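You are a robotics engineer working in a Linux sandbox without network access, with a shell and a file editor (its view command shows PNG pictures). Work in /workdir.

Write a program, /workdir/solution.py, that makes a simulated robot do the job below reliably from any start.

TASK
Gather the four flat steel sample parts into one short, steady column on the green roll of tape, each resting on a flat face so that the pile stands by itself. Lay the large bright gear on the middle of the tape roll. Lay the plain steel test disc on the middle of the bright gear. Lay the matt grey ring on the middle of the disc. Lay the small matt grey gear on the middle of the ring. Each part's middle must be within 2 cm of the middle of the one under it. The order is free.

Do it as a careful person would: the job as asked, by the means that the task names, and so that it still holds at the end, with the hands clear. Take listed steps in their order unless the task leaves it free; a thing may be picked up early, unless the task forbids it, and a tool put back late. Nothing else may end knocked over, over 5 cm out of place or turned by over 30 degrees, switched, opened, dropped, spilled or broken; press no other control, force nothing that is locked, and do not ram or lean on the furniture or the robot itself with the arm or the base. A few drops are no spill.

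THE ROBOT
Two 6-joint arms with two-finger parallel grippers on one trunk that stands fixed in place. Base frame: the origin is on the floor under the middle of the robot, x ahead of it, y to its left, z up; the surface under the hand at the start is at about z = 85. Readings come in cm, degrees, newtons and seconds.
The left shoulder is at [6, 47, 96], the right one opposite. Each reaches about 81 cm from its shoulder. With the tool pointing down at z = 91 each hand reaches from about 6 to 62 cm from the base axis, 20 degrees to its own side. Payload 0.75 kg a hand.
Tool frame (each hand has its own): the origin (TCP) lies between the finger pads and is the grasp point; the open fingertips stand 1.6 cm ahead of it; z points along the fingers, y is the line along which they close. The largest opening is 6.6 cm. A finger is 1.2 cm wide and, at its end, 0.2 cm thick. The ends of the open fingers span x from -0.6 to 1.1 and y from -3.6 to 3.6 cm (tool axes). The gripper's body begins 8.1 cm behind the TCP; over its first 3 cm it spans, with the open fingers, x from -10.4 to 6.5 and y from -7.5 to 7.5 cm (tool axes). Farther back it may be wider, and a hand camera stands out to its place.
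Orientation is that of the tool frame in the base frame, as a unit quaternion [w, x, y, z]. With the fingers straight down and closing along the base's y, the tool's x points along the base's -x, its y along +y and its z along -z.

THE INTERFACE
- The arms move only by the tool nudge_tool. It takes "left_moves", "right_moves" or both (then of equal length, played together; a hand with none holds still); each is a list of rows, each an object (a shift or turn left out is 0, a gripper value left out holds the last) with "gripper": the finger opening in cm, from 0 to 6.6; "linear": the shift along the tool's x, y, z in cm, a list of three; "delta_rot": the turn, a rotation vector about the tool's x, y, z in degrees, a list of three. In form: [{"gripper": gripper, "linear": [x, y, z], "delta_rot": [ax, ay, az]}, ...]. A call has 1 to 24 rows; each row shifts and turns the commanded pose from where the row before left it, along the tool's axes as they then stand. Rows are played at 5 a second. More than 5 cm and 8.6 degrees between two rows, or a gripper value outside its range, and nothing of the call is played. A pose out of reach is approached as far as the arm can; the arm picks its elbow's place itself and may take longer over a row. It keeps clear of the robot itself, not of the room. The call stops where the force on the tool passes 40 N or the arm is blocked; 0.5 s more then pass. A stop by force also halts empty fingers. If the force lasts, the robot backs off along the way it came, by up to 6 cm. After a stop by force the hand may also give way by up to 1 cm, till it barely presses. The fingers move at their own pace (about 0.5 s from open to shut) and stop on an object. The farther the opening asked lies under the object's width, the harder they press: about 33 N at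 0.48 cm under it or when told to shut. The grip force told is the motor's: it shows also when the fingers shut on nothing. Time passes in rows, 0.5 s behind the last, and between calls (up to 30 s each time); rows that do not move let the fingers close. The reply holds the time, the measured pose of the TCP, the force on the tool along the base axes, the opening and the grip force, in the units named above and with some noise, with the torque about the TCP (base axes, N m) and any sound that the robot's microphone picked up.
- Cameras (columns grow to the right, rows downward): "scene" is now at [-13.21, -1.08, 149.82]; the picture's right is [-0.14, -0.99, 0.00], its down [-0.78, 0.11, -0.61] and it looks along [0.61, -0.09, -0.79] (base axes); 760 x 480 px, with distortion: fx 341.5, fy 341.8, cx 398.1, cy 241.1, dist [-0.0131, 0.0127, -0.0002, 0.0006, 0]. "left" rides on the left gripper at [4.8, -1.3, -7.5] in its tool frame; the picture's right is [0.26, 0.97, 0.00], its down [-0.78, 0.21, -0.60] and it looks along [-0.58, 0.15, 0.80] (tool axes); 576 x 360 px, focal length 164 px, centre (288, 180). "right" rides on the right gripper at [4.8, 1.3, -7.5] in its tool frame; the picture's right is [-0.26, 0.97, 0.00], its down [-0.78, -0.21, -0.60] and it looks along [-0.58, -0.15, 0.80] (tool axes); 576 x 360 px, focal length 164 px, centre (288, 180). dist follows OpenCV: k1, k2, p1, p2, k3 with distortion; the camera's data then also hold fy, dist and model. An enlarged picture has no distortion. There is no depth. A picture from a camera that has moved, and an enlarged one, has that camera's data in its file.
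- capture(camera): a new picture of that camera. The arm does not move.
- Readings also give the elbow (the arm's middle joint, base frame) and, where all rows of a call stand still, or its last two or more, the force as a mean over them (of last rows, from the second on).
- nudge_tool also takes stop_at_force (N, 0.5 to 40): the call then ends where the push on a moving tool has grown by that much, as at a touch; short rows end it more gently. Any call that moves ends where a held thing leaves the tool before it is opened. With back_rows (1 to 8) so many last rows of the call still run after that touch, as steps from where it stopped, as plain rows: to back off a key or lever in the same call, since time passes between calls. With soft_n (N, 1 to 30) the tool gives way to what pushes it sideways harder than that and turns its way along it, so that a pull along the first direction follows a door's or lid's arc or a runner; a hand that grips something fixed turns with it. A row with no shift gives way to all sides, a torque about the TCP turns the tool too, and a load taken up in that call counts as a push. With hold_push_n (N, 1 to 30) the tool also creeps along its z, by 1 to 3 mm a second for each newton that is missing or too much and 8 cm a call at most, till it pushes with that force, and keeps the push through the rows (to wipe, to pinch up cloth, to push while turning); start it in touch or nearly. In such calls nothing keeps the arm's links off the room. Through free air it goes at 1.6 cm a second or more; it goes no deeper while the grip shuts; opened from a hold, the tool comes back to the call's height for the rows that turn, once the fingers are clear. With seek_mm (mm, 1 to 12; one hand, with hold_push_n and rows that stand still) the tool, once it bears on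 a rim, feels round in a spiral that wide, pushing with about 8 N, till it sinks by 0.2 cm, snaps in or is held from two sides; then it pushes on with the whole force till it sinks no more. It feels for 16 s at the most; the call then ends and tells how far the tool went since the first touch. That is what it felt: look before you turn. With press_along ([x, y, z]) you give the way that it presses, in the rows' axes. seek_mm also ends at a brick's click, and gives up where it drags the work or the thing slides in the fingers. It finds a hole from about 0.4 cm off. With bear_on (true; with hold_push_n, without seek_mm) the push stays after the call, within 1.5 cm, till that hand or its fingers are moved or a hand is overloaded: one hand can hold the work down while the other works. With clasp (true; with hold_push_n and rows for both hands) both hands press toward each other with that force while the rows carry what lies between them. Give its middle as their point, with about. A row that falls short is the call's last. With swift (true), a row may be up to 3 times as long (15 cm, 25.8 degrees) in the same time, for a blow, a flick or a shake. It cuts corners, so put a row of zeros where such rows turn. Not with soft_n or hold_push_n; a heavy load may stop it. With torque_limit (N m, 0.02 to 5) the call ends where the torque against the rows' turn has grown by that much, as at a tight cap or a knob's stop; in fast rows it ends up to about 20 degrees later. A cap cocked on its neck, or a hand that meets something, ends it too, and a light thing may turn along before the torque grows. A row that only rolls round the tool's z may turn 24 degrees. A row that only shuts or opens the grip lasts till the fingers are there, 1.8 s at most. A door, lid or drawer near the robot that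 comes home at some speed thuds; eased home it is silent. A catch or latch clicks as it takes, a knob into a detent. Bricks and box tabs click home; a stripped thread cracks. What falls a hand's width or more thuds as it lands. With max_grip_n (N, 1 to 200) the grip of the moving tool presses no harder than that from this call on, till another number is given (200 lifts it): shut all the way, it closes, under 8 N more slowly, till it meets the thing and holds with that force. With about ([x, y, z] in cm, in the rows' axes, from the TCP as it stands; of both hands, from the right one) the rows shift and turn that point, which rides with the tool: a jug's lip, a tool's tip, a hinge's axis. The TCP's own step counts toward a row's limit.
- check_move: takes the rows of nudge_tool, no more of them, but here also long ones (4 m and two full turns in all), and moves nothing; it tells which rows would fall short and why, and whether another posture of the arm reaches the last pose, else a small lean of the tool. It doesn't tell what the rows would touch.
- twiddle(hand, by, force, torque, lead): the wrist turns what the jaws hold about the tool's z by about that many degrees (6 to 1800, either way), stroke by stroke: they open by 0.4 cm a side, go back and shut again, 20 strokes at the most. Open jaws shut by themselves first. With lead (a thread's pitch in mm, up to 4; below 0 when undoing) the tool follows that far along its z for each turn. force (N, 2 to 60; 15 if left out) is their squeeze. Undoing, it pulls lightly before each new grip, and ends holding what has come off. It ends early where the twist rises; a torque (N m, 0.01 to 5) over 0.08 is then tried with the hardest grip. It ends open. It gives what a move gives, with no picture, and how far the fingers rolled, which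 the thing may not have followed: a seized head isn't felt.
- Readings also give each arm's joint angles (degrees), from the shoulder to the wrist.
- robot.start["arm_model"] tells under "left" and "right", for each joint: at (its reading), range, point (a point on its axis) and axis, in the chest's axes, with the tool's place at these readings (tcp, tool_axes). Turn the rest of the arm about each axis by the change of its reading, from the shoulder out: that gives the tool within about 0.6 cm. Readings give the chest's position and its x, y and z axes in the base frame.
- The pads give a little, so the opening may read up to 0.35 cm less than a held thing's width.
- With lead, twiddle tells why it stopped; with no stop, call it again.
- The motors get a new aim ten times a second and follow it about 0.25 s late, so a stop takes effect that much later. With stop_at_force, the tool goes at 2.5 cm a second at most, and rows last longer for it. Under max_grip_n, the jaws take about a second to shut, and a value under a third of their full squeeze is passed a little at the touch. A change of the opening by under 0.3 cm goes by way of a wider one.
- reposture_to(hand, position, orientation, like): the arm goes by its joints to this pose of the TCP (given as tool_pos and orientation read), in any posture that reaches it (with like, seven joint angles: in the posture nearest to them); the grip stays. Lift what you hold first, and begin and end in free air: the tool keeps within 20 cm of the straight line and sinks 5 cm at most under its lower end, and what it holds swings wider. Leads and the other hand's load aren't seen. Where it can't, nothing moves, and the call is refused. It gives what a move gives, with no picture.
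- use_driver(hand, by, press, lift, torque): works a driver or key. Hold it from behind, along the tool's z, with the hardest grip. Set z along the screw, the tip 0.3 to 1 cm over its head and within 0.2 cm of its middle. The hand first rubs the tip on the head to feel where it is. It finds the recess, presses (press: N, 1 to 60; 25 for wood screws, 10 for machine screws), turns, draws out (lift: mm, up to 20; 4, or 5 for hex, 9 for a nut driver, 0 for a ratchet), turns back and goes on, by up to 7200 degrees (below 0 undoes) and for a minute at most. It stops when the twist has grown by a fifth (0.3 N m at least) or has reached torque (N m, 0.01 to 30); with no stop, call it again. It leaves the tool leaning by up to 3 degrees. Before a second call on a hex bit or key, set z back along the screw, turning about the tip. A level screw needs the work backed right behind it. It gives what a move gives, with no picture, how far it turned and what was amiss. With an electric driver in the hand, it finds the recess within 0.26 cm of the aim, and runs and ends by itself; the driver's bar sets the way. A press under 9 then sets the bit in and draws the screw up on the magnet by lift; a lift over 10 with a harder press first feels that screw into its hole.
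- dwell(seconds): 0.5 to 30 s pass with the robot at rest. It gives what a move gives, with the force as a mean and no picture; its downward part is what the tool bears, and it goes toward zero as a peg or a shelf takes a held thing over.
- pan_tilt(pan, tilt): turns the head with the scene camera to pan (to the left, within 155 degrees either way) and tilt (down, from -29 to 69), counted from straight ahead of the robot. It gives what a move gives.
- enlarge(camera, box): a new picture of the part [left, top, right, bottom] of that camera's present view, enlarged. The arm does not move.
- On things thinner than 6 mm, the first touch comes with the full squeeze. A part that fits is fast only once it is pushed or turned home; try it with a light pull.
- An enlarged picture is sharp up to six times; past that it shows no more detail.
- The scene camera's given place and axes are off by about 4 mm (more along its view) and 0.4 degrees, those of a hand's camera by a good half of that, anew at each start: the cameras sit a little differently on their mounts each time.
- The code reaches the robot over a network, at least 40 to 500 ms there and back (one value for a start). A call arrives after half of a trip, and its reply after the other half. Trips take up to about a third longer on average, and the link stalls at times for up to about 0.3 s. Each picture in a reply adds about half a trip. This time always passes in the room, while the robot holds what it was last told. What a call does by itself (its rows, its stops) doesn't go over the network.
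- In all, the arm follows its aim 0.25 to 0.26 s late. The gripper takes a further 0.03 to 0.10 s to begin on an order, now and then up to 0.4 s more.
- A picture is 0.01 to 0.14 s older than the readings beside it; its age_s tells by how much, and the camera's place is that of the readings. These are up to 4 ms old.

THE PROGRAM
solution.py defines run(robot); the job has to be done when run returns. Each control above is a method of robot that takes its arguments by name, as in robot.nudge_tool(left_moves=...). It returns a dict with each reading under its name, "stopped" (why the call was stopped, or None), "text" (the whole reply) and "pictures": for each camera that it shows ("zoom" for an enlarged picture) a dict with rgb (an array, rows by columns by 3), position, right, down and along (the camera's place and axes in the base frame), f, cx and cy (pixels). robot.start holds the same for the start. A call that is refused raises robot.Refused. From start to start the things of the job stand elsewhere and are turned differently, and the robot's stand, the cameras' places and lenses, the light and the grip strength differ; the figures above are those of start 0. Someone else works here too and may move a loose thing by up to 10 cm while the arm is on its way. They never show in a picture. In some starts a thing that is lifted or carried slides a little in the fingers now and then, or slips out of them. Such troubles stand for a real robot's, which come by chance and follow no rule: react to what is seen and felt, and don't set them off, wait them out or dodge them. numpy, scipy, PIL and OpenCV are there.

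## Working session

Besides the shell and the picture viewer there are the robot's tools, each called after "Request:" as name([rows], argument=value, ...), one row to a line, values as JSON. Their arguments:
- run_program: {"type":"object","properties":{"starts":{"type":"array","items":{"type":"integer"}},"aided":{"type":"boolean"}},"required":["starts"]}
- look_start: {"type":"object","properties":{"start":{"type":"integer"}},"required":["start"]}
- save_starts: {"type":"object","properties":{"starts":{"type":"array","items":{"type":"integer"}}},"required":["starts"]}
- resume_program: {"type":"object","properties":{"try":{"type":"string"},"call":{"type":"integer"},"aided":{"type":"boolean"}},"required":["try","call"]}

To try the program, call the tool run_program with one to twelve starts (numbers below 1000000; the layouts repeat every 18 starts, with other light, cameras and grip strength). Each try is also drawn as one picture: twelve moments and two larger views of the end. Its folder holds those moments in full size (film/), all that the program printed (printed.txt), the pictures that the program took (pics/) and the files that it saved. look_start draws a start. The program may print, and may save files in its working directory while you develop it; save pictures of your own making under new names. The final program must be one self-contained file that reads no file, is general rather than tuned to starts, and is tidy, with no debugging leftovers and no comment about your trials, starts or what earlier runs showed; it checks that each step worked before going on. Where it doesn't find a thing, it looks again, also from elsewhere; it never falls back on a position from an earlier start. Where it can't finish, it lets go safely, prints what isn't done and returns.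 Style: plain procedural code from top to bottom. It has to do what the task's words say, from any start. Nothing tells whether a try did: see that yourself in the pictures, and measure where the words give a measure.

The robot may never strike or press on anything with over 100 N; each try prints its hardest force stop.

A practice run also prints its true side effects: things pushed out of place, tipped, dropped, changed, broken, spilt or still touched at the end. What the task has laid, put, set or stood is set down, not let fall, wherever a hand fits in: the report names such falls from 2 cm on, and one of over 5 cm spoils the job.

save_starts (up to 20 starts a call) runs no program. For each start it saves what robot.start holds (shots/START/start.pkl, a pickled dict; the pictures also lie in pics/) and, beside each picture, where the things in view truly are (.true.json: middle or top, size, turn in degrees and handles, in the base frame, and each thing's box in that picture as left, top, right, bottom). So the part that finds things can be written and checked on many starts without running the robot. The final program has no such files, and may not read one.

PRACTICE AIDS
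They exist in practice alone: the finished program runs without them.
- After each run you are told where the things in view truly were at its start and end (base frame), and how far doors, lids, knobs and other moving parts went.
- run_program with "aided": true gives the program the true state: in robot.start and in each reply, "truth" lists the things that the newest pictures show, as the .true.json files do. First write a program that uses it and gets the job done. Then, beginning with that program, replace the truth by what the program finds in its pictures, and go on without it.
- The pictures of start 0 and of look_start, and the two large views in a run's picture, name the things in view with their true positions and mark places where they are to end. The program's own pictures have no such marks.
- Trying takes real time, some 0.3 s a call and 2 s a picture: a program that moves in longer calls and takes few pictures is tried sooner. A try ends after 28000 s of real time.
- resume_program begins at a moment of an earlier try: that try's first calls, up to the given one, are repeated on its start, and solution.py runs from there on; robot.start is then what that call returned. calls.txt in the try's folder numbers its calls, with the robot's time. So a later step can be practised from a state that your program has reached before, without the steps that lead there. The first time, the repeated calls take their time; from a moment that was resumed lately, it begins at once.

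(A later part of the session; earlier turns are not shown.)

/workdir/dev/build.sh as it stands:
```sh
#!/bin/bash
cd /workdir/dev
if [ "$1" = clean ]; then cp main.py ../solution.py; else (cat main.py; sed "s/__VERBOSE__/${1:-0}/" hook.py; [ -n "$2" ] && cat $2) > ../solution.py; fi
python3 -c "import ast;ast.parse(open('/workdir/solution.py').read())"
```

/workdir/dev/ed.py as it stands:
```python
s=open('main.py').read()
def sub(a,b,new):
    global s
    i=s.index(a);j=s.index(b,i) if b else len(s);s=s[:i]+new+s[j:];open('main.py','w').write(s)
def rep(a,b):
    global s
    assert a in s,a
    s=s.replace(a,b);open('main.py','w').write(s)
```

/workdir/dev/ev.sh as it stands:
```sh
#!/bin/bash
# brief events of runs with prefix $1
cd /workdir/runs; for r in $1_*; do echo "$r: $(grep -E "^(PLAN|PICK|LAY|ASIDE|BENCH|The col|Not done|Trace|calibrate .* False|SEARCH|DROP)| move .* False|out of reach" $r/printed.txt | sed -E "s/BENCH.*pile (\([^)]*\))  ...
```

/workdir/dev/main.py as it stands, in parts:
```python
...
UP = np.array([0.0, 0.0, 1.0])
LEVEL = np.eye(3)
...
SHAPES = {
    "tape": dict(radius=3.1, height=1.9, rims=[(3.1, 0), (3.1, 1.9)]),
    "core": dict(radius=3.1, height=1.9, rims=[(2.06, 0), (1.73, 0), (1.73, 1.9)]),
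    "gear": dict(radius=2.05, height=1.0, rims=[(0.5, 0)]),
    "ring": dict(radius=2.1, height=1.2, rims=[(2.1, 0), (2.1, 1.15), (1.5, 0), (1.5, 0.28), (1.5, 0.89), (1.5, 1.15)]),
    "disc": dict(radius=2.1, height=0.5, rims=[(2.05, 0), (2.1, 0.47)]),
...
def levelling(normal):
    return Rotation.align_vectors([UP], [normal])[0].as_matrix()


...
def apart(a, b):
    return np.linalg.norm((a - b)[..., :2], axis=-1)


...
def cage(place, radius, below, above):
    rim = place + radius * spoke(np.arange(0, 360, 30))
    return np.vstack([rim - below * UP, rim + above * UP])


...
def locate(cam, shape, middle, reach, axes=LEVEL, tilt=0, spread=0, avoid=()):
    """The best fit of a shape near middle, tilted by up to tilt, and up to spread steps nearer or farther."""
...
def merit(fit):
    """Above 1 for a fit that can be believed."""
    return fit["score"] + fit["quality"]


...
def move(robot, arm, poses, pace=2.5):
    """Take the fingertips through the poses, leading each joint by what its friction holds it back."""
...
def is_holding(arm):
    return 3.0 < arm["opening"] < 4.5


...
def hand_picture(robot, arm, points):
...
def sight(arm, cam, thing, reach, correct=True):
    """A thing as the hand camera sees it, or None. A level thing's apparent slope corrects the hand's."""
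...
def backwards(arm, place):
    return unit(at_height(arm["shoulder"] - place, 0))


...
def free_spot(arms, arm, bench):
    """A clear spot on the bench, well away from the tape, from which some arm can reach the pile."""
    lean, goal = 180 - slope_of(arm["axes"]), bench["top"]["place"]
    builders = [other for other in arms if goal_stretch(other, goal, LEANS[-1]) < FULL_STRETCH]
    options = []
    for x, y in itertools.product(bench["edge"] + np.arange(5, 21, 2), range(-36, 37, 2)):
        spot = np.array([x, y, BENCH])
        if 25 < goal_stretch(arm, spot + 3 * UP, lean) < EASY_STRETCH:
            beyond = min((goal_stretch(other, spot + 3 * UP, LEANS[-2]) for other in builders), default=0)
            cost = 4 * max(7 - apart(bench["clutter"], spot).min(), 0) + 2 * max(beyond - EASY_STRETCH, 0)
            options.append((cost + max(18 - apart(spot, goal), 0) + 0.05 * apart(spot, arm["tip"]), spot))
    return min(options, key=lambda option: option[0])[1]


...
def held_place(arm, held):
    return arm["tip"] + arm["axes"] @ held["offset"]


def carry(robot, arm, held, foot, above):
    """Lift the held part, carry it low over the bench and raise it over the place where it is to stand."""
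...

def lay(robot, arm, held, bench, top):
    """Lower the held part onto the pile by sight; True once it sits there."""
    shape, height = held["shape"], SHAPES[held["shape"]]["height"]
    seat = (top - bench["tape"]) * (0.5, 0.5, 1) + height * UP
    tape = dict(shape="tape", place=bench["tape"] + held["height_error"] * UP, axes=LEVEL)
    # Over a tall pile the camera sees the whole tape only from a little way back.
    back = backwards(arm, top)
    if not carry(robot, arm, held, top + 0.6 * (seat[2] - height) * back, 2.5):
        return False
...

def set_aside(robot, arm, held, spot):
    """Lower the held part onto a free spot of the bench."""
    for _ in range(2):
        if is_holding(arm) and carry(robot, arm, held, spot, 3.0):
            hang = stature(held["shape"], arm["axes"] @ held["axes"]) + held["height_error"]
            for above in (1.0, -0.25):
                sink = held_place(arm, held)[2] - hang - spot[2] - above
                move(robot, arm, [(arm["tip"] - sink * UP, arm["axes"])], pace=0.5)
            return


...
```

Request:
run_program(starts=[18,28,24], aided=true)

```text
start 18: the program ran to its end; ended at 261 s after 182 calls; force stops 0; side effects: none; picture: runs/013_start18/film.png
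truly, at the start (base frame, cm): bright gear middle [48.7, -24.6, 85.5], turned 124.0 degrees; insulating tape middle [45.0, -6.0, 85.9], turned -90.0 degrees; test disc middle [37.4, -10.8, 85.2], turned -55.0 degrees; matt ring middle [30.7, 22.4, 85.6], turned -148.0 degrees; matt gear middle [32.0, 14.8, 85.5], turned 25.0 degrees; finished parts tray middle [56.3, 11.0, 86.1], turned -90.0 degrees; rubber stamp middle [58.0, -80.0, 88.9], turned -82.0 degrees; reject tray middle [58.0, -65.0, 86.5], turned -90.0 degrees; job card pad middle [57.0, -91.0, 85.4], turned -93.0 degrees; raw parts tray middle [56.5, 40.0, 86.1], turned -90.0 degrees; nut middle [55.0, -16.0, 85.4], turned -90.0 degrees; top tool cabinet drawer middle [41.3, -73.0, 63.8], slid to 0.0 (shut 0.0, open 37.5); steel shaft middle [54.6, -108.6, 89.5], turned -90.0 degrees
truly, at the end (base frame, cm): bright gear middle [45.2, -5.8, 87.4], turned 70.0 degrees; insulating tape middle [45.2, -6.2, 85.9], turned -90.0 degrees; test disc middle [44.9, -5.7, 88.1], turned -59.0 degrees; matt ring middle [45.0, -6.0, 89.0], turned -157.0 degrees; matt gear middle [45.2, -6.2, 90.1], turned 23.0 degrees; raw parts tray middle [56.5, 40.0, 86.1], turned -90.0 degrees; test disc tray middle [58.5, -41.0, 85.9], turned -90.0 degrees; nail brush middle [55.0, 62.0, 86.7], turned -10.0 degrees; reject tray middle [58.0, -65.0, 86.5], turned -90.0 degrees; nut middle [55.0, -16.0, 85.4], turned -90.0 degrees; stop button middle [78.4, -41.5, 92.5], slid to -0.0 (shut 0.0, open 0.4); pressure knob middle [55.5, 80.0, 99.3], turned to 240.0 degrees (shut 0.0, open 320.0); zero count button middle [78.4, -48.5, 92.5], slid to -0.0 (shut 0.0, open 0.4); finished parts tray middle [56.3, 11.0, 86.1],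 turned -90.0 degrees; start button middle [78.4, -34.5, 92.5], slid to -0.0 (shut 0.0, open 0.4); cell lamp switch middle [78.2, -55.5, 92.7], turned to 90.0 degrees (shut 0.0, open 90.0)
truly, parts that move: top tool cabinet drawer slides from 0 (shut) to 375 (open) mm: 0 at the start, 0 to 0 on the way, 0 at the end; pressure knob turns from 0 (shut) to 320 (open) degrees: 240 at the start, 240 to 240 on the way, 240 at the end; stop button slides from 0 (shut) to 4 (open) mm: -0 at the start, -0 to -0 on the way, -0 at the end; zero count button slides from 0 (shut) to 4 (open) mm: -0 at the start, -0 to -0 on the way, -0 at the end; start button slides from 0 (shut) to 4 (open) mm: -0 at the start, -0 to -0 on the way, -0 at the end; cell lamp switch turns from 0 (shut) to 90 (open) degrees: 90 at the start, 90 to 90 on the way, 90 at the end; main switch turns from 0 (shut) to 90 (open) degrees: 90 at the start, 90 to 90 on the way, 90 at the end; time dial turns from 0 (shut) to 135 (open) degrees: 45 at the start, 45 to 45 on the way, 45 at the end
=6.57 g=0.1 F=[0.3, -1.4, 0.9] []
  #176 move left True to [40.   44.16 99.  ] err [-0.12 -0.15  0.13] rot [-0.3 -0.3 -0.1] elbow 124 w=6.57
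BENCH #182 tape [45.13 -6.42 86.9 ] pile (1, 2, 3, 4) m=1.40 top [-0.11 -0.    3.7 ] edge 25.5 [] 
      TRUE it[45.2, -6.2, 85.9]/0 bg[45.2, -5.8, 87.4]/0 td[44.9, -5.7, 88.1]/0 mr[45.0, -6.0, 89.0]/0 mg[45.2, -6.2, 90.1]/0
The column stands on the tape.
.                                                                                                                                                                                                                                                                                                                                                                                                                                                                                                                                                                                                                                                                                                                                                                                                                                                                                                                                                                                                                                                                                                                                                                                                                                                                                                                                                                                                                                                                                                                                                                                                                                                                                                                                                                                                                                                                                                                                                                                                                                                                                                                                                                                    .

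start 28: the program ran to its end; ended at 280 s after 167 calls; force stops 0; side effects: none; picture: runs/013_start28/film.png
truly, at the start (base frame, cm): bright gear middle [42.5, -8.8, 85.5], turned -140.0 degrees; insulating tape middle [45.0, -1.0, 85.9], turned -90.0 degrees; test disc middle [30.4, -12.9, 85.2], turned 107.0 degrees; matt ring middle [33.7, 26.5, 85.6], turned 109.0 degrees; matt gear middle [42.3, 9.2, 85.5], turned -42.0 degrees; finished parts tray middle [56.3, 16.0, 86.1], turned -90.0 degrees; raw parts tray middle [56.5, 45.0, 86.1], turned -90.0 degrees; nut middle [55.0, -11.0, 85.4], turned -90.0 degrees
truly, at the end (base frame, cm): bright gear middle [45.0, -1.1, 87.4], turned -139.0 degrees; insulating tape middle [45.0, -1.0, 85.9], turned -90.0 degrees; test disc middle [45.0, -1.1, 88.1], turned 101.0 degrees; matt ring middle [45.0, -1.2, 89.0], turned 95.0 degrees; matt gear middle [45.0, -1.2, 90.1], turned -46.0 degrees; raw parts tray middle [56.5, 45.0, 86.1], turned -90.0 degrees; test disc tray middle [58.5, -36.0, 85.9], turned -90.0 degrees; reject tray middle [58.0, -60.0, 86.5], turned -90.0 degrees; nail brush middle [55.0, 67.0, 86.7], turned -10.0 degrees; finished parts tray middle [56.3, 16.0, 86.1], turned -90.0 degrees; rubber stamp middle [58.0, -75.0, 88.9], turned -82.0 degrees; zero count button middle [78.4, -43.5, 92.5], slid to -0.0 (shut 0.0, open 0.4); nut middle [55.0, -11.0, 85.4], turned -90.0 degrees; cell lamp switch middle [78.2, -50.5, 92.7], turned to 90.0 degrees (shut 0.0, open 90.0); stop button middle [78.4, -36.5, 92.5], slid to -0.0 (shut 0.0, open 0.4); reset button middle [78.4, -57.5, 92.5], slid to -0.0 (shut 0.0, open 0.4)
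truly, parts that move: pressure knob turns from 0 (shut) to 320 (open) degrees: 240 at the start, 240 to 240 on the way, 240 at the end; zero count button slides from 0 (shut) to 4 (open) mm: -0 at the start, -0 to -0 on the way, -0 at the end; cell lamp switch turns from 0 (shut) to 90 (open) degrees: 90 at the start, 90 to 90 on the way, 90 at the end; stop button slides from 0 (shut) to 4 (open) mm: -0 at the start, -0 to -0 on the way, -0 at the end; start button slides from 0 (shut) to 4 (open) mm: -0 at the start, -0 to -0 on the way, -0 at the end; reset button slides from 0 (shut) to 4 (open) mm: -0 at the start, -0 to -0 on the way, -0 at the end; top tool cabinet drawer slides from 0 (shut) to 375 (open) mm: 0 at the start, 0 to 0 on the way, 0 at the end
6.57 g=0.1 F=[-2.0, 3.4, -2.3] []
  #161 move left True to [40.   44.18 99.  ] err [-0.46 -0.23  0.12] rot [-0.3 -0.2 -0.1] elbow 125 w=6.57
BENCH #167 tape [44.48 -0.45 86.9 ] pile (1, 2, 3, 4) m=1.48 top [ 0.04 -0.25  3.7 ] edge 25.0 [] 
      TRUE it[45.0, -1.0, 85.9]/0 bg[45.0, -1.1, 87.4]/0 td[45.0, -1.1, 88.1]/0 mr[45.0, -1.2, 89.0]/0 mg[45.0, -1.2, 90.1]/0
The column stands on the tape.
.                                                                                                                                                                                                                                                                                                                                                                                                                                                                                                                                                                                                                                                                                                                                                                                                                                                                                                                                                                                                                                                                                                                                                                                                                                                                         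                                                                                                                                                                                                                                                                                                                                                                                                                                                                                                                                                                                                                                                                                                                                                                                                                                                                                                           .

start 24: the program ran to its end; ended at 318 s after 188 calls; force stops 0; side effects: none; picture: runs/013_start24/film.png
truly, at the start (base frame, cm): bright gear middle [40.6, -31.4, 85.5], turned -102.0 degrees; insulating tape middle [45.0, -6.0, 85.9], turned -90.0 degrees; test disc middle [35.2, -21.6, 85.2], turned -68.0 degrees; matt ring middle [46.1, 1.8, 85.6], turned 63.0 degrees; matt gear middle [34.6, -1.8, 85.5], turned 148.0 degrees; finished parts tray middle [56.3, 11.0, 86.1], turned -90.0 degrees; test disc tray middle [58.5, -41.0, 85.9], turned -90.0 degrees; nut middle [55.0, -16.0, 85.4], turned -90.0 degrees; start button middle [78.4, -34.5, 92.5], slid to -0.0 (shut 0.0, open 0.4); reject tray middle [58.0, -65.0, 86.5], turned -90.0 degrees; stop button middle [78.4, -41.5, 92.5], slid to -0.0 (shut 0.0, open 0.4); zero count button middle [78.4, -48.5, 92.5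], slid to -0.0 (shut 0.0, open 0.4); raw parts tray middle [56.5, 40.0, 86.1], turned -90.0 degrees
truly, at the end (base frame, cm): bright gear middle [44.9, -5.8, 87.4], turned -109.0 degrees; insulating tape middle [45.1, -6.0, 85.9], turned -90.0 degrees; test disc middle [45.2, -5.8, 88.1], turned -61.0 degrees; matt ring middle [45.1, -5.9, 89.0], turned 62.0 degrees; matt gear middle [45.0, -5.7, 90.1], turned 138.0 degrees; raw parts tray middle [56.5, 40.0, 86.1], turned -90.0 degrees; test disc tray middle [58.5, -41.0, 85.9], turned -90.0 degrees; nail brush middle [55.0, 62.0, 86.7], turned -10.0 degrees; reject tray middle [58.0, -65.0, 86.5], turned -90.0 degrees; nut middle [55.0, -16.0, 85.4], turned -90.0 degrees; stop button middle [78.4, -41.5, 92.5], slid to -0.0 (shut 0.0, open 0.4); zero count button middle [78.4, -48.5, 92.5], slid to -0.0 (shut 0.0, open 0.4); finished parts tray middle [56.3, 11.0, 86.1], turned -90.0 degrees; start button middle [78.4, -34.5, 92.5], slid to -0.0 (shut 0.0, open 0.4); cell lamp switch middle [78.2, -55.5, 92.7], turned to 90.0 degrees (shut 0.0, open 90.0); rubber stamp middle [58.0, -80.0, 88.9], turned -82.0 degrees
truly, parts that move: start button slides from 0 (shut) to 4 (open) mm: -0 at the start, -0 to -0 on the way, -0 at the end; stop button slides from 0 (shut) to 4 (open) mm: -0 at the start, -0 to -0 on the way, -0 at the end; zero count button slides from 0 (shut) to 4 (open) mm: -0 at the start, -0 to -0 on the way, -0 at the end; cell lamp switch turns from 0 (shut) to 90 (open) degrees: 90 at the start, 90 to 90 on the way, 90 at the end; main switch turns from 0 (shut) to 90 (open) degrees: 90 at the start, 90 to 90 on the way, 90 at the end; reset button slides from 0 (shut) to 4 (open)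 mm: -0 at the start, -0 to -0 on the way, -0 at the end
1 g=0.0 F=[3.0, 5.4, -0.5] []
  #182 move right True to [ 40.   -44.18  99.  ] err [-0.08  0.07 -0.55] rot [ 0.8  0.3 -0. ] elbow 128 w=6.61
BENCH #188 tape [44.75 -6.03 86.9 ] pile (1, 2, 3, 4) m=1.43 top [-0.1   0.23  3.7 ] edge 25.0 [] 
      TRUE it[45.1, -6.0, 85.9]/0 bg[44.9, -5.8, 87.4]/0 td[45.2, -5.8, 88.1]/0 mr[45.1, -5.9, 89.0]/0 mg[45.0, -5.7, 90.1]/0
The column stands on the tape.
.                                                                                                                                                                                                                                                                                                                                                                                                                                                                                                                                                                                                                                                                                                                                                                                                                                                                                                                                                                                                                                                                                                                                                                                                                                                                                                                                                                                                                                                                                                                                                                                                                                                                                                                                                                                                                                                                                                                                                                                                                         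                                                                                                                                                           .
```

```bash
cd /workdir/dev; ./ev.sh 013
```

```text
013_start18: BENCH #10 tape [44.91 -6.2  86.9 ] pile  m=1.72 top [0. 0. 0.] edge 25.5 [4 [32.0 14.7] 0.7 69 1 [48 gear right room 3.48 PICK None BENCH #23 tape [44.91 -6.2  86.9 ] pile  m=1.73 top [0. 0. 0.] edge 25.5 [1 [56.5 -21.2] 0.72 107 4  gear right swing 30 lean 28 room 1.42 pick DROP blind DROP blind DROP blind LAY False ASIDE [ 30.5 -18.   85. ] BENCH #50 tape [44.91 -6.2  86.9 ] pile  m=1.72 top [0. 0. 0.] edge 25.5 [4 [32.0 14.7] 0.7 69 1 [29 gear right swing 30 lean 28 room 5.55 pick laid BENCH #87 tape [45.12 -6.42 86.9 ] pile 1 m=1.59 top [-0.11  0.45  1.  ] edge 25.5 [4 [32.0 14.7] 0. DROP hide 2 [ 37.19 -10.93  85.5 ] SEARCH hand [ 37.3  -11.05  85.5 ] disc right room 4.36 pick DROP blind laid BENCH #125 tape [45.13 -6.42 86.9 ] pile 1 2 m=1.41 top [-0.37  0.48  1.5 ] edge 25.5 [4 [32.0 14.7] ring left swing 0 lean 34 room 3.11 pick DROP blind DROP blind laid BENCH #156 tape [45.13 -6.42 86.9 ] pile 1 2 3 m=1.42 top [-0.31  0.27  2.7 ] edge 25.5 [4 [32.0 14. gear left swing 0 lean 34 room 12.59 pick laid BENCH #182 tape [45.13 -6.42 86.9 ] pile 1 2 3 4 m=1.40 top [-0.11 -0.    3.7 ] edge 25.5 []  The column stands on the tape. 
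013_start24: BENCH #10 tape [44.62 -6.08 86.9 ] pile  m=1.76 top [0. 0. 0.] edge 25.0 [1 [40.4 -31.5] 0.81 108 4  gear right room 3.63 pick DROP blind DROP blind DROP blind LAY False ASIDE [32.  8. 85.] BENCH #37 tape [44.62 -6.08 86.9 ] pile  m=1.76 top [0. 0. 0.] edge 25.0 [1 [31.8 7.2] 0.79 111 4 [3 gear right room 2.6 pick STOP LAY False BENCH #56 tape [44.62 -6.08 86.9 ] pile  m=1.77 top [0. 0. 0.] edge 25.0 [1 [35.1 3.5] 0.84 111 4 [3 DROP hide 1 [35.11  3.48 86.  ] SEARCH close 9 [35.1 3.5 86.0] 0 gear right swing 30 lean 28 room 1.88 pick laid BENCH #85 tape [44.75 -6.03 86.9 ] pile 1 m=1.55 top [-0.27  0.18  1.  ] edge 25.0 [4 [34.2 -1.9] 0. disc right room 13.57 pick DROP blind laid BENCH #118 tape [44.75 -6.03 86.9 ] pile 1 2 m=1.20 top [-0.01  0.15  1.5 ] edge 25.0 [4 [34.2 -1.9] DROP hide 3 [45.63  1.72 86.2 ] SEARCH hand [45.12  1.8  86.2 ] ring right swing 0 lean 30 room 0.15 pick DROP blind DROP blind laid BENCH #153 tape [44.75 -6.03 86.9 ] pile 1 2 3 m=1.49 top [-0.08  0.1   2.7 ] edge 25.0 [4 [34.2 -1. DROP hide 4 [34.2  -1.91 86.  ] SEARCH hand None SEARCH hand [33.87 -2.79 86.  ] gear right room 2.62 pick laid BENCH #188 tape [44.75 -6.03 86.9 ] pile 1 2 3 4 m=1.43 top [-0.1   0.23  3.7 ] edge 25.0 []  The column stands on the tape. 
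013_start28: BENCH #10 tape [44.48 -0.45 86.9 ] pile  m=1.85 top [0. 0. 0.] edge 25.0 [4 [41.7 9.8] 0.76 61 1 [42 DROP hide 1 [41.96 -8.27 86.  ] SEARCH hand [41.88 -8.19 86.  ] gear right room 2.93 pick DROP blind DROP blind DROP blind LAY False ASIDE [ 40. -18.  85.] BENCH #42 tape [44.48 -0.45 86.9 ] pile  m=1.86 top [0. 0. 0.] edge 25.0 [4 [41.7 9.8] 0.76 61 1 [39 gear right room 2.68 pick laid BENCH #66 tape [44.48 -0.45 86.9 ] pile 1 m=1.60 top [ 0.02 -0.07  1.  ] edge 25.0 [4 [41.7 9.8] 0.7 disc right room 13.96 pick DROP blind laid BENCH #97 tape [44.49 -0.45 86.9 ] pile 1 2 m=1.35 top [-0.04 -0.11  1.5 ] edge 25.0 [4 [41.7 9.8] 0 ring left room 13.29 pick DROP blind DROP blind laid BENCH #130 tape [44.49 -0.45 86.9 ] pile 1 2 3 m=1.45 top [-0.05 -0.17  2.7 ] edge 25.0 [4 [41.7 9.8 DROP hide 4 [41.74  9.77 86.  ] SEARCH hand None SEARCH hand [41.36  9.54 86.  ] gear left room 3.01 pick laid BENCH #167 tape [44.48 -0.45 86.9 ] pile 1 2 3 4 m=1.48 top [ 0.04 -0.25  3.7 ] edge 25.0 []  The column stands on the tape. 
```

```bash
cd /workdir/dev; sed -i 's/pile (\\\[\[^\]\]\*\\\]) (m=/pile (\\([^)]*\\)) (m=/; s/\\n   \\1 \\2/\\n   [\\1] \\2/' ev.sh; ./ev.sh 013 | cut -c1-300 | head -1; awk '/BENCH #50/,/BENCH #87/' ../runs/013_start18/printed.txt | sed 's/ td\[.*//' | cut -c1-190 | tail -42
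```

```text
013_start18: | [] m=1.72 gear right room 3.48 PICK None | [] m=1.73 gear right swing 30 lean 28 room 1.42 pick DROP blind DROP blind DROP blind LAY False ASIDE [ 30.5 -18.   85. ] | [] m=1.72 gear right swing 30 lean 28 room 5.55 pick laid | [1] m=1.59 DROP hide 2 [ 37.19 -10.93  85.5 ] SEARCH hand 
  #51 fit gear s=0.74 q=0.79 at [ 29.03 -17.64  86.3 ] d=[-0.19  0.09 -0.  ] tilt=[ 0.19 -0.01] 
PLAN gear ('right', 'swing', 30, 'lean', 28, 'room', 5.55)
  #52 move right True to [ 29.23 -17.72  91.6 ] err [ 0.08 -0.05  0.02] rot [-0.2  0.8 -1. ] elbow 125 w=6.55
  #53 fit gear s=0.84 q=0.56 at [ 29.53 -17.86  86.13] d=[ 0.3  -0.14  0.13] tilt=[0.52 0.61] 
  #54 move right True to [ 29.53 -17.86  87.98] err [ 0.22 -0.09  0.07] rot [-0.1  0.  -1.1] elbow 128 w=6.55
  #55 fit gear s=0.68 q=0.68 at [ 29.64 -17.86  86.09] d=[ 0.11  0.   -0.04] tilt=[0.26 0.8 ] 
  #56 move right True to [ 29.65 -17.83  86.44] err [ 0.04 -0.17  0.  ] rot [-0.2 -0.  -0.8] elbow 129 w=6.55
  #57 fit gear s=0.68 q=0.72 at [ 29.67 -17.84  86.04] d=[ 0.02 -0.   -0.05] tilt=[ 0.1  -0.12] 
  #58 move right True to [ 29.67 -17.84  85.29] err [-0.03 -0.28  0.11] rot [-0.7  0.2 -1. ] elbow 130 w=6.55
  #59 fit gear s=0.64 q=0.74 at [ 29.7  -17.87  86.05] d=[ 0.03 -0.03  0.01] tilt=[-0.08  0.03] 
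  #60 move right True to [ 29.7  -17.87  85.3 ] err [-0.06 -0.23 -0.07] rot [-0.6  0.4 -1.1] elbow 130 w=6.55
  #61 fit gear s=0.65 q=0.76 at [ 29.71 -17.82  86.06] d=[0.01 0.05 0.01] tilt=[-0.03 -0.08] 
  #62 move right True to [ 29.71 -17.82  85.31] err [-0.18 -0.22 -0.04] rot [-0.7  0.8 -0.8] elbow 130 w=6.55
  #63 fit gear s=0.68 q=0.75 at [ 29.71 -17.87  86.05] d=[ 0.01 -0.05 -0.01] tilt=[0.03 0.03] 
  #64 move right True to [ 29.71 -17.87  85.3 ] err [-0.01 -0.18 -0.1 ] rot [-0.7  0.3 -1. ] elbow 130 w=6.57
  #65 t=95.4 right w=3.64 g=33.2 F=[8.8, 8.3, -0.2] []
PICK (array([-0.43, -0.  , -0.63]), 0.05)
  #66 move right True to [44.85 -6.27 89.69] err [-0.4   0.3  -0.69] rot [0.3 1.2 0.3] elbow 84 w=3.64
  #67 fit gear s=0.68 q=0.54 at [44.7  -5.82 89.83] d=[0.18 0.08 0.07] tilt=[ 0.37 -0.63] 
  #67 fit tape s=0.86 q=0.70 at [45.16 -6.17 86.83] d=[ 0.25  0.03 -0.12] tilt=[ 0.36 -0.63] it[45.0, -6.0, 85.9]/0 bg[44.6, -5.6, 89.3]/1
  #68 move right True to [44.98 -6.37 88.18] err [-0.2   0.3  -0.42] rot [ 0.7  0.8 -0.2] elbow 85 w=3.64
  #69 fit gear s=0.69 q=0.63 at [45.   -5.94 88.58] d=[ 0.01 -0.04 -0.03] tilt=[ 1.27 -0.78] 
  #69 fit tape s=0.82 q=0.74 at [45.19 -6.2  86.85] d=[ 0.01 -0.01  0.02] tilt=[-0.03  0.03] it[45.0, -6.0, 85.9]/0 bg[44.9, -5.7, 88.1]/2
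  #70 move right True to [45.03 -6.35 86.92] err [-0.08  0.56  0.2 ] rot [ 1.5 -0.1  0.2] elbow 86 w=3.64
  #71 fit gear s=0.74 q=0.62 at [45.17 -5.69 87.93] d=[ 0.07 -0.03 -0.07] tilt=[-0.35 -1.39] 
  #71 fit tape s=0.74 q=0.68 at [45.22 -6.26 86.87] d=[ 0.04 -0.06  0.01] tilt=[-0.11  0.09] it[45.0, -6.0, 85.9]/0 bg[45.0, -5.4, 87.4]/2
  #72 move right True to [45.05 -6.42 87.79] err [-0.09  0.23  0.21] rot [ 0.9  0.5 -0.2] elbow 85 w=3.64
  #73 fit gear s=0.70 q=0.61 at [45.19 -6.07 88.85] d=[ 0.05 -0.03 -0.03] tilt=[ 0.29 -1.  ] 
  #73 fit tape s=0.85 q=0.76 at [45.19 -6.22 86.85] d=[-0.03  0.04 -0.01] tilt=[ 0.08 -0.01] it[45.0, -6.0, 85.9]/0 bg[45.0, -5.8, 88.3]/1
  #74 move right True to [45.01 -6.38 87.08] err [-0.18  0.52  0.05] rot [1.3 0.4 0.1] elbow 85 w=3.64
  #75 fit gear s=0.68 q=0.63 at [45.06 -5.73 87.92] d=[ 0.05 -0.01 -0.08] tilt=[ 0.48 -1.04] 
  #75 fit tape s=0.73 q=0.69 at [45.18 -6.23 86.83] d=[-0.01 -0.01 -0.02] tilt=[-0.03  0.02] it[45.0, -6.0, 85.9]/0 bg[44.9, -5.5, 87.5]/2
  #76 move right True to [45.   -6.39 87.77] err [-0.2   0.33  0.15] rot [ 0.8  0.5 -0. ] elbow 85 w=3.64
  #77 fit gear s=0.69 q=0.63 at [45.04 -5.93 88.72] d=[ 0.05 -0.01 -0.06] tilt=[ 0.29 -0.9 ] 
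  #77 fit tape s=0.84 q=0.74 at [45.19 -6.21 86.84] d=[0.01 0.02 0.  ] tilt=[ 0.11 -0.06] it[45.0, -6.0, 85.9]/0 bg[44.9, -5.7, 88.3]/2
  #78 move right True to [45.01 -6.37 87.01] err [-0.11  0.39  0.11] rot [ 0.9  0.3 -0.1] elbow 85 w=3.64
  #79 fit gear s=0.71 q=0.64 at [45.12 -5.88 87.93] d=[ 0.03 -0.04 -0.06] tilt=[ 0.63 -0.95] 
  #79 fit tape s=0.74 q=0.67 at [45.19 -6.23 86.83] d=[-0.01 -0.02 -0.  ] tilt=[-0.16  0.02] it[45.0, -6.0, 85.9]/0 bg[45.0, -5.6, 87.5]/2
LAY True
  #80 t=116.2 right w=6.56 g=0.0 F=[-0.9, 0.5, -3.0] []
  #81 move right True to [ 40.  -44.2  99. ] err [0.36 0.14 0.2 ] rot [ 1.   0.1 -0.1] elbow 123 w=6.56
BENCH #87 tape [45.12 -6.42 86.9 ] pile (1,) m=1.59 top [-0.11  0.45  1.  ] edge 25.5 [(4, [32.0, 14.7], 0.71, 69), (3, [30.8, 22.2], 0.83), (2, [37.2, -10.9], 0.93)] 
```

```bash
cd /workdir/dev; python3 - <<'E'
from ed import *
sub('def lay(','def set_aside','''def look_at_load(robot, arm, held, tape, reach):
    """Note how the part sits in the fingers; returns the tape as seen under it, or None."""
    place = held_place(arm, held)
    cam = hand_picture(robot, arm, np.vstack([cage(tape["place"], 3.1 + reach / 2, 1.9, 0), cage(place, 2.6, 1.2, 0.3)]))
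    fit = locate(cam, held["shape"], place, 1.0, arm["axes"] @ held["axes"], tilt=8, spread=1)
    if merit(fit) > 1:
        held.update(offset=(fit["place"] - arm["tip"]) @ arm["axes"], axes=arm["axes"].T @ fit["axes"])
    return sight(arm, cam, tape, reach)


def lay(robot, arm, held, bench, top):
    """Lower the held part onto the pile by sight; True once it sits there."""
    rise = (top - bench["tape"]) * (0.5, 0.5, 1)
    tape = dict(shape="tape", place=bench["tape"] + held["height_error"] * UP, axes=LEVEL)
    # Over a tall pile the camera sees the whole tape only from a little way back.
    back = backwards(arm, top)
    reach, above, misses = 3.0, 2.5, 0
    if not carry(robot, arm, held, top + 0.6 * rise[2] * back, above):
        return False
    axes, trim = arm["axes"], np.zeros(3)
    for _ in range(12):
        seen = look_at_load(robot, arm, held, tape, reach)
        place = held_place(arm, held)
        if seen:
            tape, reach = seen, 1.2
            seat = tape["place"] + rise + SHAPES[held["shape"]]["height"] * UP
            gap, centred = place[2] - seat[2], apart(place, seat) < 0.55
            if centred and gap < (0.5 if above < 0 else 0.15):
                return True
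            above = max(0.55 * gap - 0.45, -0.15) if centred else max(0.6 * gap, 0.8)
            axes = levelling(axes @ held["axes"][:, 2]) @ axes
            tip = seat + above * UP - axes @ held["offset"]
        else:
            tip, reach, misses = arm["tip"] + back + 0.3 * UP, 3.0, misses + 1
        if misses > 2 or not move(robot, arm, [(tip + trim, axes)], pace=0.5) or not is_holding(arm):
            return False
        trim = np.clip(trim + (tip - arm["tip"]) * (0.4, 0.4, 0), -0.6, 0.6)
    return False


''')
rep('''            options.append((cost + max(18 - apart(spot, goal), 0) + 0.05 * apart(spot, arm["tip"]), spot))''','''            way = apart(np.linspace(arm["tip"], spot), goal)
            cost += max(18 - way[-1], 0) + 5 * max(8 - way.min(), 0) + 0.05 * apart(spot, arm["tip"])
            options.append((cost, spot))''')
E
cp main.py main_v3.py; awk '/^# Looking over the bench/,/^# Moving the arms/' main.py | sed -n '20,200p' | head -0; awk 'length>120{print FILENAME": "FNR": "length}' main.py; python3 -m pyflakes main.py 2>&1 | head; wc -l main.py; ./build.sh 0
```

```text
main.py: 270: 124
main.py: 584: 121
main.py: 731: 121
python3.13: No module named pyflakes
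833 main.py
```

Request:
run_program(starts=[30,31,32,33,34,35,36,37,38,39,40,41], aided=true)

```text
start 30: the program ran to its end; ended at 181 s after 124 calls; force stops 0; side effects: none; picture: runs/014_start30/film.png
truly, at the start (base frame, cm): bright gear middle [27.8, -5.2, 85.5], turned -57.0 degrees; insulating tape middle [45.0, -1.0, 85.9], turned -90.0 degrees; test disc middle [27.0, -16.8, 85.2], turned -147.0 degrees; matt ring middle [28.6, 23.5, 85.6], turned 45.0 degrees; matt gear middle [33.5, 5.1, 85.5], turned 13.0 degrees; nut middle [55.0, -11.0, 85.4], turned -90.0 degrees; finished parts tray middle [56.3, 16.0, 86.1], turned -90.0 degrees; test disc tray middle [58.5, -36.0, 85.9], turned -90.0 degrees; raw parts tray middle [56.5, 45.0, 86.1], turned -90.0 degrees
truly, at the end (base frame, cm): bright gear middle [45.0, -0.9, 87.4], turned -64.0 degrees; insulating tape middle [45.0, -1.0, 85.9], turned -90.0 degrees; test disc middle [45.1, -0.8, 88.1], turned -153.0 degrees; matt ring middle [45.0, -0.8, 89.0], turned 40.0 degrees; matt gear middle [45.0, -0.8, 90.1], turned -11.0 degrees; raw parts tray middle [56.5, 45.0, 86.1], turned -90.0 degrees; test disc tray middle [58.5, -36.0, 85.9], turned -90.0 degrees; reject tray middle [58.0, -60.0, 86.5], turned -90.0 degrees; nail brush middle [55.0, 67.0, 86.7], turned -10.0 degrees; finished parts tray middle [56.3, 16.0, 86.1], turned -90.0 degrees; rubber stamp middle [58.0, -75.0, 88.9], turned -82.0 degrees; zero count button middle [78.3, -43.5, 92.5], slid to -0.0 (shut 0.0, open 0.4); nut middle [55.0, -11.0, 85.4], turned -90.0 degrees; cell lamp switch middle [78.2, -50.5, 92.7], turned to 90.0 degrees (shut 0.0, open 90.0); stop button middle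 [78.3, -36.5, 92.5], slid to -0.0 (shut 0.0, open 0.4); reset button middle [78.3, -57.5, 92.5], slid to -0.0 (shut 0.0, open 0.4)
truly, parts that move: pressure knob turns from 0 (shut) to 320 (open) degrees: 240 at the start, 240 to 240 on the way, 240 at the end; zero count button slides from 0 (shut) to 4 (open) mm: -0 at the start, -0 to -0 on the way, -0 at the end; cell lamp switch turns from 0 (shut) to 90 (open) degrees: 90 at the start, 90 to 90 on the way, 90 at the end; stop button slides from 0 (shut) to 4 (open) mm: -0 at the start, -0 to -0 on the way, -0 at the end; reset button slides from 0 (shut) to 4 (open) mm: -0 at the start, -0 to -0 on the way, -0 at the end; start button slides from 0 (shut) to 4 (open) mm: -0 at the start, -0 to -0 on the way, -0 at the end; top tool cabinet drawer slides from 0 (shut) to 375 (open) mm: 0 at the start, 0 to 0 on the way, 0 at the end
56 g=0.1 F=[0.9, 2.9, 0.8] []
  #118 move right True to [ 40.   -44.18  99.  ] err [ 0.13  0.04 -0.1 ] rot [ 0.4 -0.3  0. ] elbow 124 w=6.56
BENCH #124 tape [44.67 -1.34 86.9 ] pile (1, 2, 3, 4) m=1.54 top [-0.06  0.2   3.7 ] edge 25.0 [] 
      TRUE it[45.0, -1.0, 85.9]/0 bg[45.0, -0.9, 87.4]/0 td[45.1, -0.8, 88.1]/0 mr[45.0, -0.8, 89.0]/0 mg[45.0, -0.8, 90.1]/0
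The column stands on the tape.
.                                                                                                                                                                                                                                                                                                                                                                                                                                                                                                                                                                                                                                                                                                                                                                                                                                                                                                                                                                                                                                                                                                                                                                                                                                                                                                                                                                                                                                                                                                                                                                                                                                                                                                                                                                                                                                                                                                                                                                                                                                                                                                                                                                                    .

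start 31: the program ran to its end; ended at 184 s after 128 calls; force stops 0; side effects: none; picture: runs/014_start31/film.png
truly, at the start (base frame, cm): bright gear middle [31.8, -17.1, 85.5], turned 149.0 degrees; insulating tape middle [45.0, -6.0, 85.9], turned -90.0 degrees; test disc middle [46.1, -20.0, 85.2], turned 23.0 degrees; matt ring middle [34.4, 10.3, 85.6], turned 66.0 degrees; matt gear middle [32.9, -1.1, 85.5], turned -85.0 degrees; finished parts tray middle [56.3, 11.0, 86.1], turned -90.0 degrees; nut middle [55.0, -16.0, 85.4], turned -90.0 degrees
truly, at the end (base frame, cm): bright gear middle [45.2, -6.1, 87.4], turned 157.0 degrees; insulating tape middle [45.0, -6.0, 85.9], turned -90.0 degrees; test disc middle [45.1, -6.1, 88.1], turned 35.0 degrees; matt ring middle [45.0, -6.3, 89.0], turned 49.0 degrees; matt gear middle [44.8, -6.4, 90.1], turned -98.0 degrees; raw parts tray middle [56.5, 40.0, 86.1], turned -90.0 degrees; test disc tray middle [58.5, -41.0, 85.9], turned -90.0 degrees; nail brush middle [55.0, 62.0, 86.7], turned -10.0 degrees; reject tray middle [58.0, -65.0, 86.5], turned -90.0 degrees; nut middle [55.0, -16.0, 85.4], turned -90.0 degrees; pressure knob middle [55.5, 80.0, 99.3], turned to 240.0 degrees (shut 0.0, open 320.0); stop button middle [78.3, -41.5, 92.5], slid to -0.0 (shut 0.0, open 0.4); zero count button middle [78.3, -48.5, 92.5], slid to -0.0 (shut 0.0, open 0.4); finished parts tray middle [56.3, 11.0, 86.1], turned -90.0 degrees; start button middle [78.3, -34.5, 92.5], slid to -0.0 (shut 0.0, open 0.4); cell lamp switch middle [78.2, -55.5, 92.7], turned to 90.0 degrees (shut 0.0, open 90.0)
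truly, parts that move: pressure knob turns from 0 (shut) to 320 (open) degrees: 240 at the start, 240 to 240 on the way, 240 at the end; cell lamp switch turns from 0 (shut) to 90 (open) degrees: 90 at the start, 90 to 90 on the way, 90 at the end; time dial turns from 0 (shut) to 135 (open) degrees: 45 at the start, 45 to 45 on the way, 45 at the end; amplitude dial turns from 0 (shut) to 90 (open) degrees: 90 at the start, 90 to 90 on the way, 90 at the end; stop button slides from 0 (shut) to 4 (open) mm: -0 at the start, -0 to -0 on the way, -0 at the end; zero count button slides from 0 (shut) to 4 (open) mm: -0 at the start, -0 to -0 on the way, -0 at the end; start button slides from 0 (shut) to 4 (open) mm: -0 at the start, -0 to -0 on the way, -0 at the end; main switch turns from 0 (shut) to 90 (open) degrees: 90 at the start, 90 to 90 on the way, 90 at the end
g=0.0 F=[-1.9, -0.8, -1.0] []
  #122 move right True to [ 40.   -44.18  99.  ] err [ 0.19 -0.16  0.24] rot [ 0.3 -0.3 -0.2] elbow 122 w=6.63
BENCH #128 tape [45.08 -5.79 86.9 ] pile (1, 2, 3, 4) m=1.38 top [-0.29 -0.33  3.7 ] edge 25.5 [] 
      TRUE it[45.0, -6.0, 85.9]/0 bg[45.2, -6.1, 87.4]/0 td[45.1, -6.1, 88.1]/0 mr[45.0, -6.3, 89.0]/0 mg[44.8, -6.4, 90.1]/0
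The column stands on the tape.
.                                                                                                                                                                                                                                                                                                                                                                                                                                                                                                                                                                                                                                                                                                                                                                                                                                                                                                                                                                                                                                                                                                                                                                                                                                                                                                                                                                                                                                                                                                                                                                                                                                                                                                                                                                                                                                                                                                                                                                                                                                                                                                                                                                                    .

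start 32: the program ran to its end; ended at 187 s after 130 calls; force stops 0; side effects: none; picture: runs/014_start32/film.png
truly, at the start (base frame, cm): bright gear middle [42.7, -10.2, 85.5], turned 37.0 degrees; insulating tape middle [45.0, -1.0, 85.9], turned -90.0 degrees; test disc middle [27.5, -15.8, 85.2], turned 163.0 degrees; matt ring middle [44.3, 16.9, 85.6], turned 162.0 degrees; matt gear middle [42.0, 6.6, 85.5], turned 57.0 degrees; nut middle [55.0, -11.0, 85.4], turned -90.0 degrees; finished parts tray middle [56.3, 16.0, 86.1], turned -90.0 degrees
truly, at the end (base frame, cm): bright gear middle [45.1, -0.8, 87.4], turned 51.0 degrees; insulating tape middle [45.0, -1.0, 85.9], turned -90.0 degrees; test disc middle [45.1, -0.6, 88.1], turned 156.0 degrees; matt ring middle [45.0, -0.7, 89.0], turned 141.0 degrees; matt gear middle [45.2, -1.0, 90.1], turned 58.0 degrees; raw parts tray middle [56.5, 45.0, 86.1], turned -90.0 degrees; test disc tray middle [58.5, -36.0, 85.9], turned -90.0 degrees; reject tray middle [58.0, -60.0, 86.5], turned -90.0 degrees; nail brush middle [55.0, 67.0, 86.7], turned -10.0 degrees; finished parts tray middle [56.3, 16.0, 86.1], turned -90.0 degrees; rubber stamp middle [58.0, -75.0, 88.9], turned -82.0 degrees; zero count button middle [78.3, -43.5, 92.5], slid to -0.0 (shut 0.0, open 0.4); cell lamp switch middle [78.2, -50.5, 92.7], turned to 90.0 degrees (shut 0.0, open 90.0); nut middle [55.0, -11.0, 85.4], turned -90.0 degrees; stop button middle [78.3, -36.5, 92.5], slid to -0.0 (shut 0.0, open 0.4); reset button middle [78.3, -57.5, 92.5], slid to -0.0 (shut 0.0, open 0.4)
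truly, parts that move: pressure knob turns from 0 (shut) to 320 (open) degrees: 240 at the start, 240 to 240 on the way, 240 at the end; zero count button slides from 0 (shut) to 4 (open) mm: -0 at the start, -0 to -0 on the way, -0 at the end; cell lamp switch turns from 0 (shut) to 90 (open) degrees: 90 at the start, 90 to 90 on the way, 90 at the end; stop button slides from 0 (shut) to 4 (open) mm: -0 at the start, -0 to -0 on the way, -0 at the end; reset button slides from 0 (shut) to 4 (open) mm: -0 at the start, -0 to -0 on the way, -0 at the end; start button slides from 0 (shut) to 4 (open) mm: -0 at the start, -0 to -0 on the way, -0 at the end; main switch turns from 0 (shut) to 90 (open) degrees: 90 at the start, 90 to 90 on the way, 90 at the end; time dial turns from 0 (shut) to 135 (open) degrees: 45 at the start, 45 to 45 on the way, 45 at the end
 w=6.57 g=0.1 F=[-2.9, 1.9, -3.5] []
  #124 move left True to [40.   44.18 99.  ] err [ 0.13 -0.05  0.12] rot [-0.3 -0.1 -0.2] elbow 124 w=6.57
BENCH #130 tape [45.09 -1.86 86.9 ] pile (1, 2, 3, 4) m=1.50 top [0.16 0.02 3.7 ] edge 25.5 [] 
      TRUE it[45.0, -1.0, 85.9]/0 bg[45.1, -0.8, 87.4]/0 td[45.1, -0.6, 88.1]/0 mr[45.0, -0.7, 89.0]/0 mg[45.2, -1.0, 90.1]/0
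The column stands on the tape.
.                                                                                                                                                                                                                                                                                                                                                                                                                                                                                                                                                                                                                                                                                                                                                                                                                                                                                                                                                                                                                                                                                                                                                                                                                                                                                                                                                                                                                                                                                                                                                                                                                                                                                                                                                                                                                                                                                                                                                                                                                                                                                                                                                                                    .

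start 33: the program ran to its end; ended at 250 s after 160 calls; force stops 0; side effects: none; picture: runs/014_start33/film.png
truly, at the start (base frame, cm): bright gear middle [41.4, -28.9, 85.5], turned 132.0 degrees; insulating tape middle [45.0, -6.0, 85.9], turned -90.0 degrees; test disc middle [32.7, -14.7, 85.2], turned -3.0 degrees; matt ring middle [30.6, 8.6, 85.6], turned -50.0 degrees; matt gear middle [29.6, -3.2, 85.5], turned 88.0 degrees; finished parts tray middle [56.3, 11.0, 86.1], turned -90.0 degrees; nut middle [55.0, -16.0, 85.4], turned -90.0 degrees; test disc tray middle [58.5, -41.0, 85.9], turned -90.0 degrees; raw parts tray middle [56.5, 40.0, 86.1], turned -90.0 degrees
truly, at the end (base frame, cm): bright gear middle [45.0, -6.0, 87.4], turned 153.0 degrees; insulating tape middle [45.0, -6.0, 85.9], turned -90.0 degrees; test disc middle [45.1, -6.0, 88.1], turned -3.0 degrees; matt ring middle [45.1, -5.9, 89.0], turned -67.0 degrees; matt gear middle [45.2, -5.7, 90.1], turned 72.0 degrees; raw parts tray middle [56.5, 40.0, 86.1], turned -90.0 degrees; test disc tray middle [58.5, -41.0, 85.9], turned -90.0 degrees; nail brush middle [55.0, 62.0, 86.7], turned -10.0 degrees; reject tray middle [58.0, -65.0, 86.5], turned -90.0 degrees; nut middle [55.0, -16.0, 85.4], turned -90.0 degrees; stop button middle [78.4, -41.5, 92.5], slid to -0.0 (shut 0.0, open 0.4); zero count button middle [78.4, -48.5, 92.5], slid to -0.0 (shut 0.0, open 0.4); finished parts tray middle [56.3, 11.0, 86.1], turned -90.0 degrees; start button middle [78.4, -34.5, 92.5], slid to -0.0 (shut 0.0, open 0.4); cell lamp switch middle [78.2, -55.5, 92.7], turned to 90.0 degrees (shut 0.0, open 90.0); rubber stamp middle [58.0, -80.0, 88.9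], turned -82.0 degrees
truly, parts that move: stop button slides from 0 (shut) to 4 (open) mm: -0 at the start, -0 to -0 on the way, -0 at the end; zero count button slides from 0 (shut) to 4 (open) mm: -0 at the start, -0 to -0 on the way, -0 at the end; start button slides from 0 (shut) to 4 (open) mm: -0 at the start, -0 to -0 on the way, -0 at the end; time dial turns from 0 (shut) to 135 (open) degrees: 45 at the start, 45 to 45 on the way, 45 at the end; cell lamp switch turns from 0 (shut) to 90 (open) degrees: 90 at the start, 90 to 90 on the way, 90 at the end; main switch turns from 0 (shut) to 90 (open) degrees: 90 at the start, 90 to 90 on the way, 90 at the end
6.59 g=0.2 F=[4.2, 4.4, -3.4] []
  #154 move right True to [ 40.   -44.19  99.  ] err [-0.11 -0.07  0.11] rot [ 1.7 -0.2 -0.5] elbow 123 w=6.59
BENCH #160 tape [45.5  -6.38 86.9 ] pile (1, 2, 3, 4) m=1.24 top [0.27 0.28 3.7 ] edge 25.5 [] 
      TRUE it[45.0, -6.0, 85.9]/0 bg[45.0, -6.0, 87.4]/0 td[45.1, -6.0, 88.1]/0 mr[45.1, -5.9, 89.0]/0 mg[45.2, -5.7, 90.1]/0
The column stands on the tape.
.                                                                                                                                                                                                                                                                                                                                                                                                                                                                                                                                                                                                                                                                                                                                                                                                                                                                                                                                                                                                                                                                                                                                                                                                                                                                                                                                                                     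                                                                                                                                                                                                                                                                                                                                                                                                                                                                                                                                                                                                                                                                                                                                                                                                               .

start 34: the program ran to its end; ended at 224 s after 135 calls; force stops 0; side effects: none; picture: runs/014_start34/film.png
truly, at the start (base frame, cm): bright gear middle [52.7, -8.0, 85.5], turned 94.0 degrees; insulating tape middle [50.0, -1.0, 85.9], turned -90.0 degrees; test disc middle [49.3, -16.0, 85.2], turned -102.0 degrees; matt ring middle [49.1, 12.3, 85.6], turned -71.0 degrees; matt gear middle [36.5, 6.4, 85.5], turned -112.0 degrees; nut middle [60.0, -11.0, 85.4], turned -90.0 degrees; finished parts tray middle [61.3, 16.0, 86.1], turned -90.0 degrees; test disc tray middle [63.5, -36.0, 85.9], turned -90.0 degrees
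truly, at the end (base frame, cm): bright gear middle [50.0, -1.0, 87.4], turned 80.0 degrees; insulating tape middle [50.0, -1.0, 85.9], turned -90.0 degrees; test disc middle [50.1, -1.0, 88.1], turned -91.0 degrees; matt ring middle [49.9, -1.1, 89.0], turned -80.0 degrees; matt gear middle [49.9, -1.1, 90.1], turned -115.0 degrees; raw parts tray middle [61.5, 45.0, 86.1], turned -90.0 degrees; test disc tray middle [63.5, -36.0, 85.9], turned -90.0 degrees; reject tray middle [63.0, -60.0, 86.5], turned -90.0 degrees; nail brush middle [60.0, 67.0, 86.7], turned -10.0 degrees; finished parts tray middle [61.3, 16.0, 86.1], turned -90.0 degrees; nut middle [60.0, -11.0, 85.4], turned -90.0 degrees; zero count button middle [83.3, -43.5, 92.5], slid to -0.0 (shut 0.0, open 0.4); top tool cabinet drawer middle [46.3, -68.0, 63.8], slid to 0.0 (shut 0.0, open 37.5); cell lamp switch middle [83.2, -50.5, 92.7], turned to 90.0 degrees (shut 0.0, open 90.0); stop button middle [83.3, -36.5, 92.5], slid to -0.0 (shut 0.0, open 0.4)
truly, parts that move: zero count button slides from 0 (shut) to 4 (open) mm: -0 at the start, -0 to -0 on the way, -0 at the end; top tool cabinet drawer slides from 0 (shut) to 375 (open) mm: 0 at the start, 0 to 0 on the way, 0 at the end; cell lamp switch turns from 0 (shut) to 90 (open) degrees: 90 at the start, 90 to 90 on the way, 90 at the end; stop button slides from 0 (shut) to 4 (open) mm: -0 at the start, -0 to -0 on the way, -0 at the end; start button slides from 0 (shut) to 4 (open) mm: -0 at the start, -0 to -0 on the way, -0 at the end; main switch turns from 0 (shut) to 90 (open) degrees: 90 at the start, 90 to 90 on the way, 90 at the end; time dial turns from 0 (shut) to 135 (open) degrees: 45 at the start, 45 to 45 on the way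, 45 at the end
 w=6.56 g=0.0 F=[-2.3, 2.5, -3.1] []
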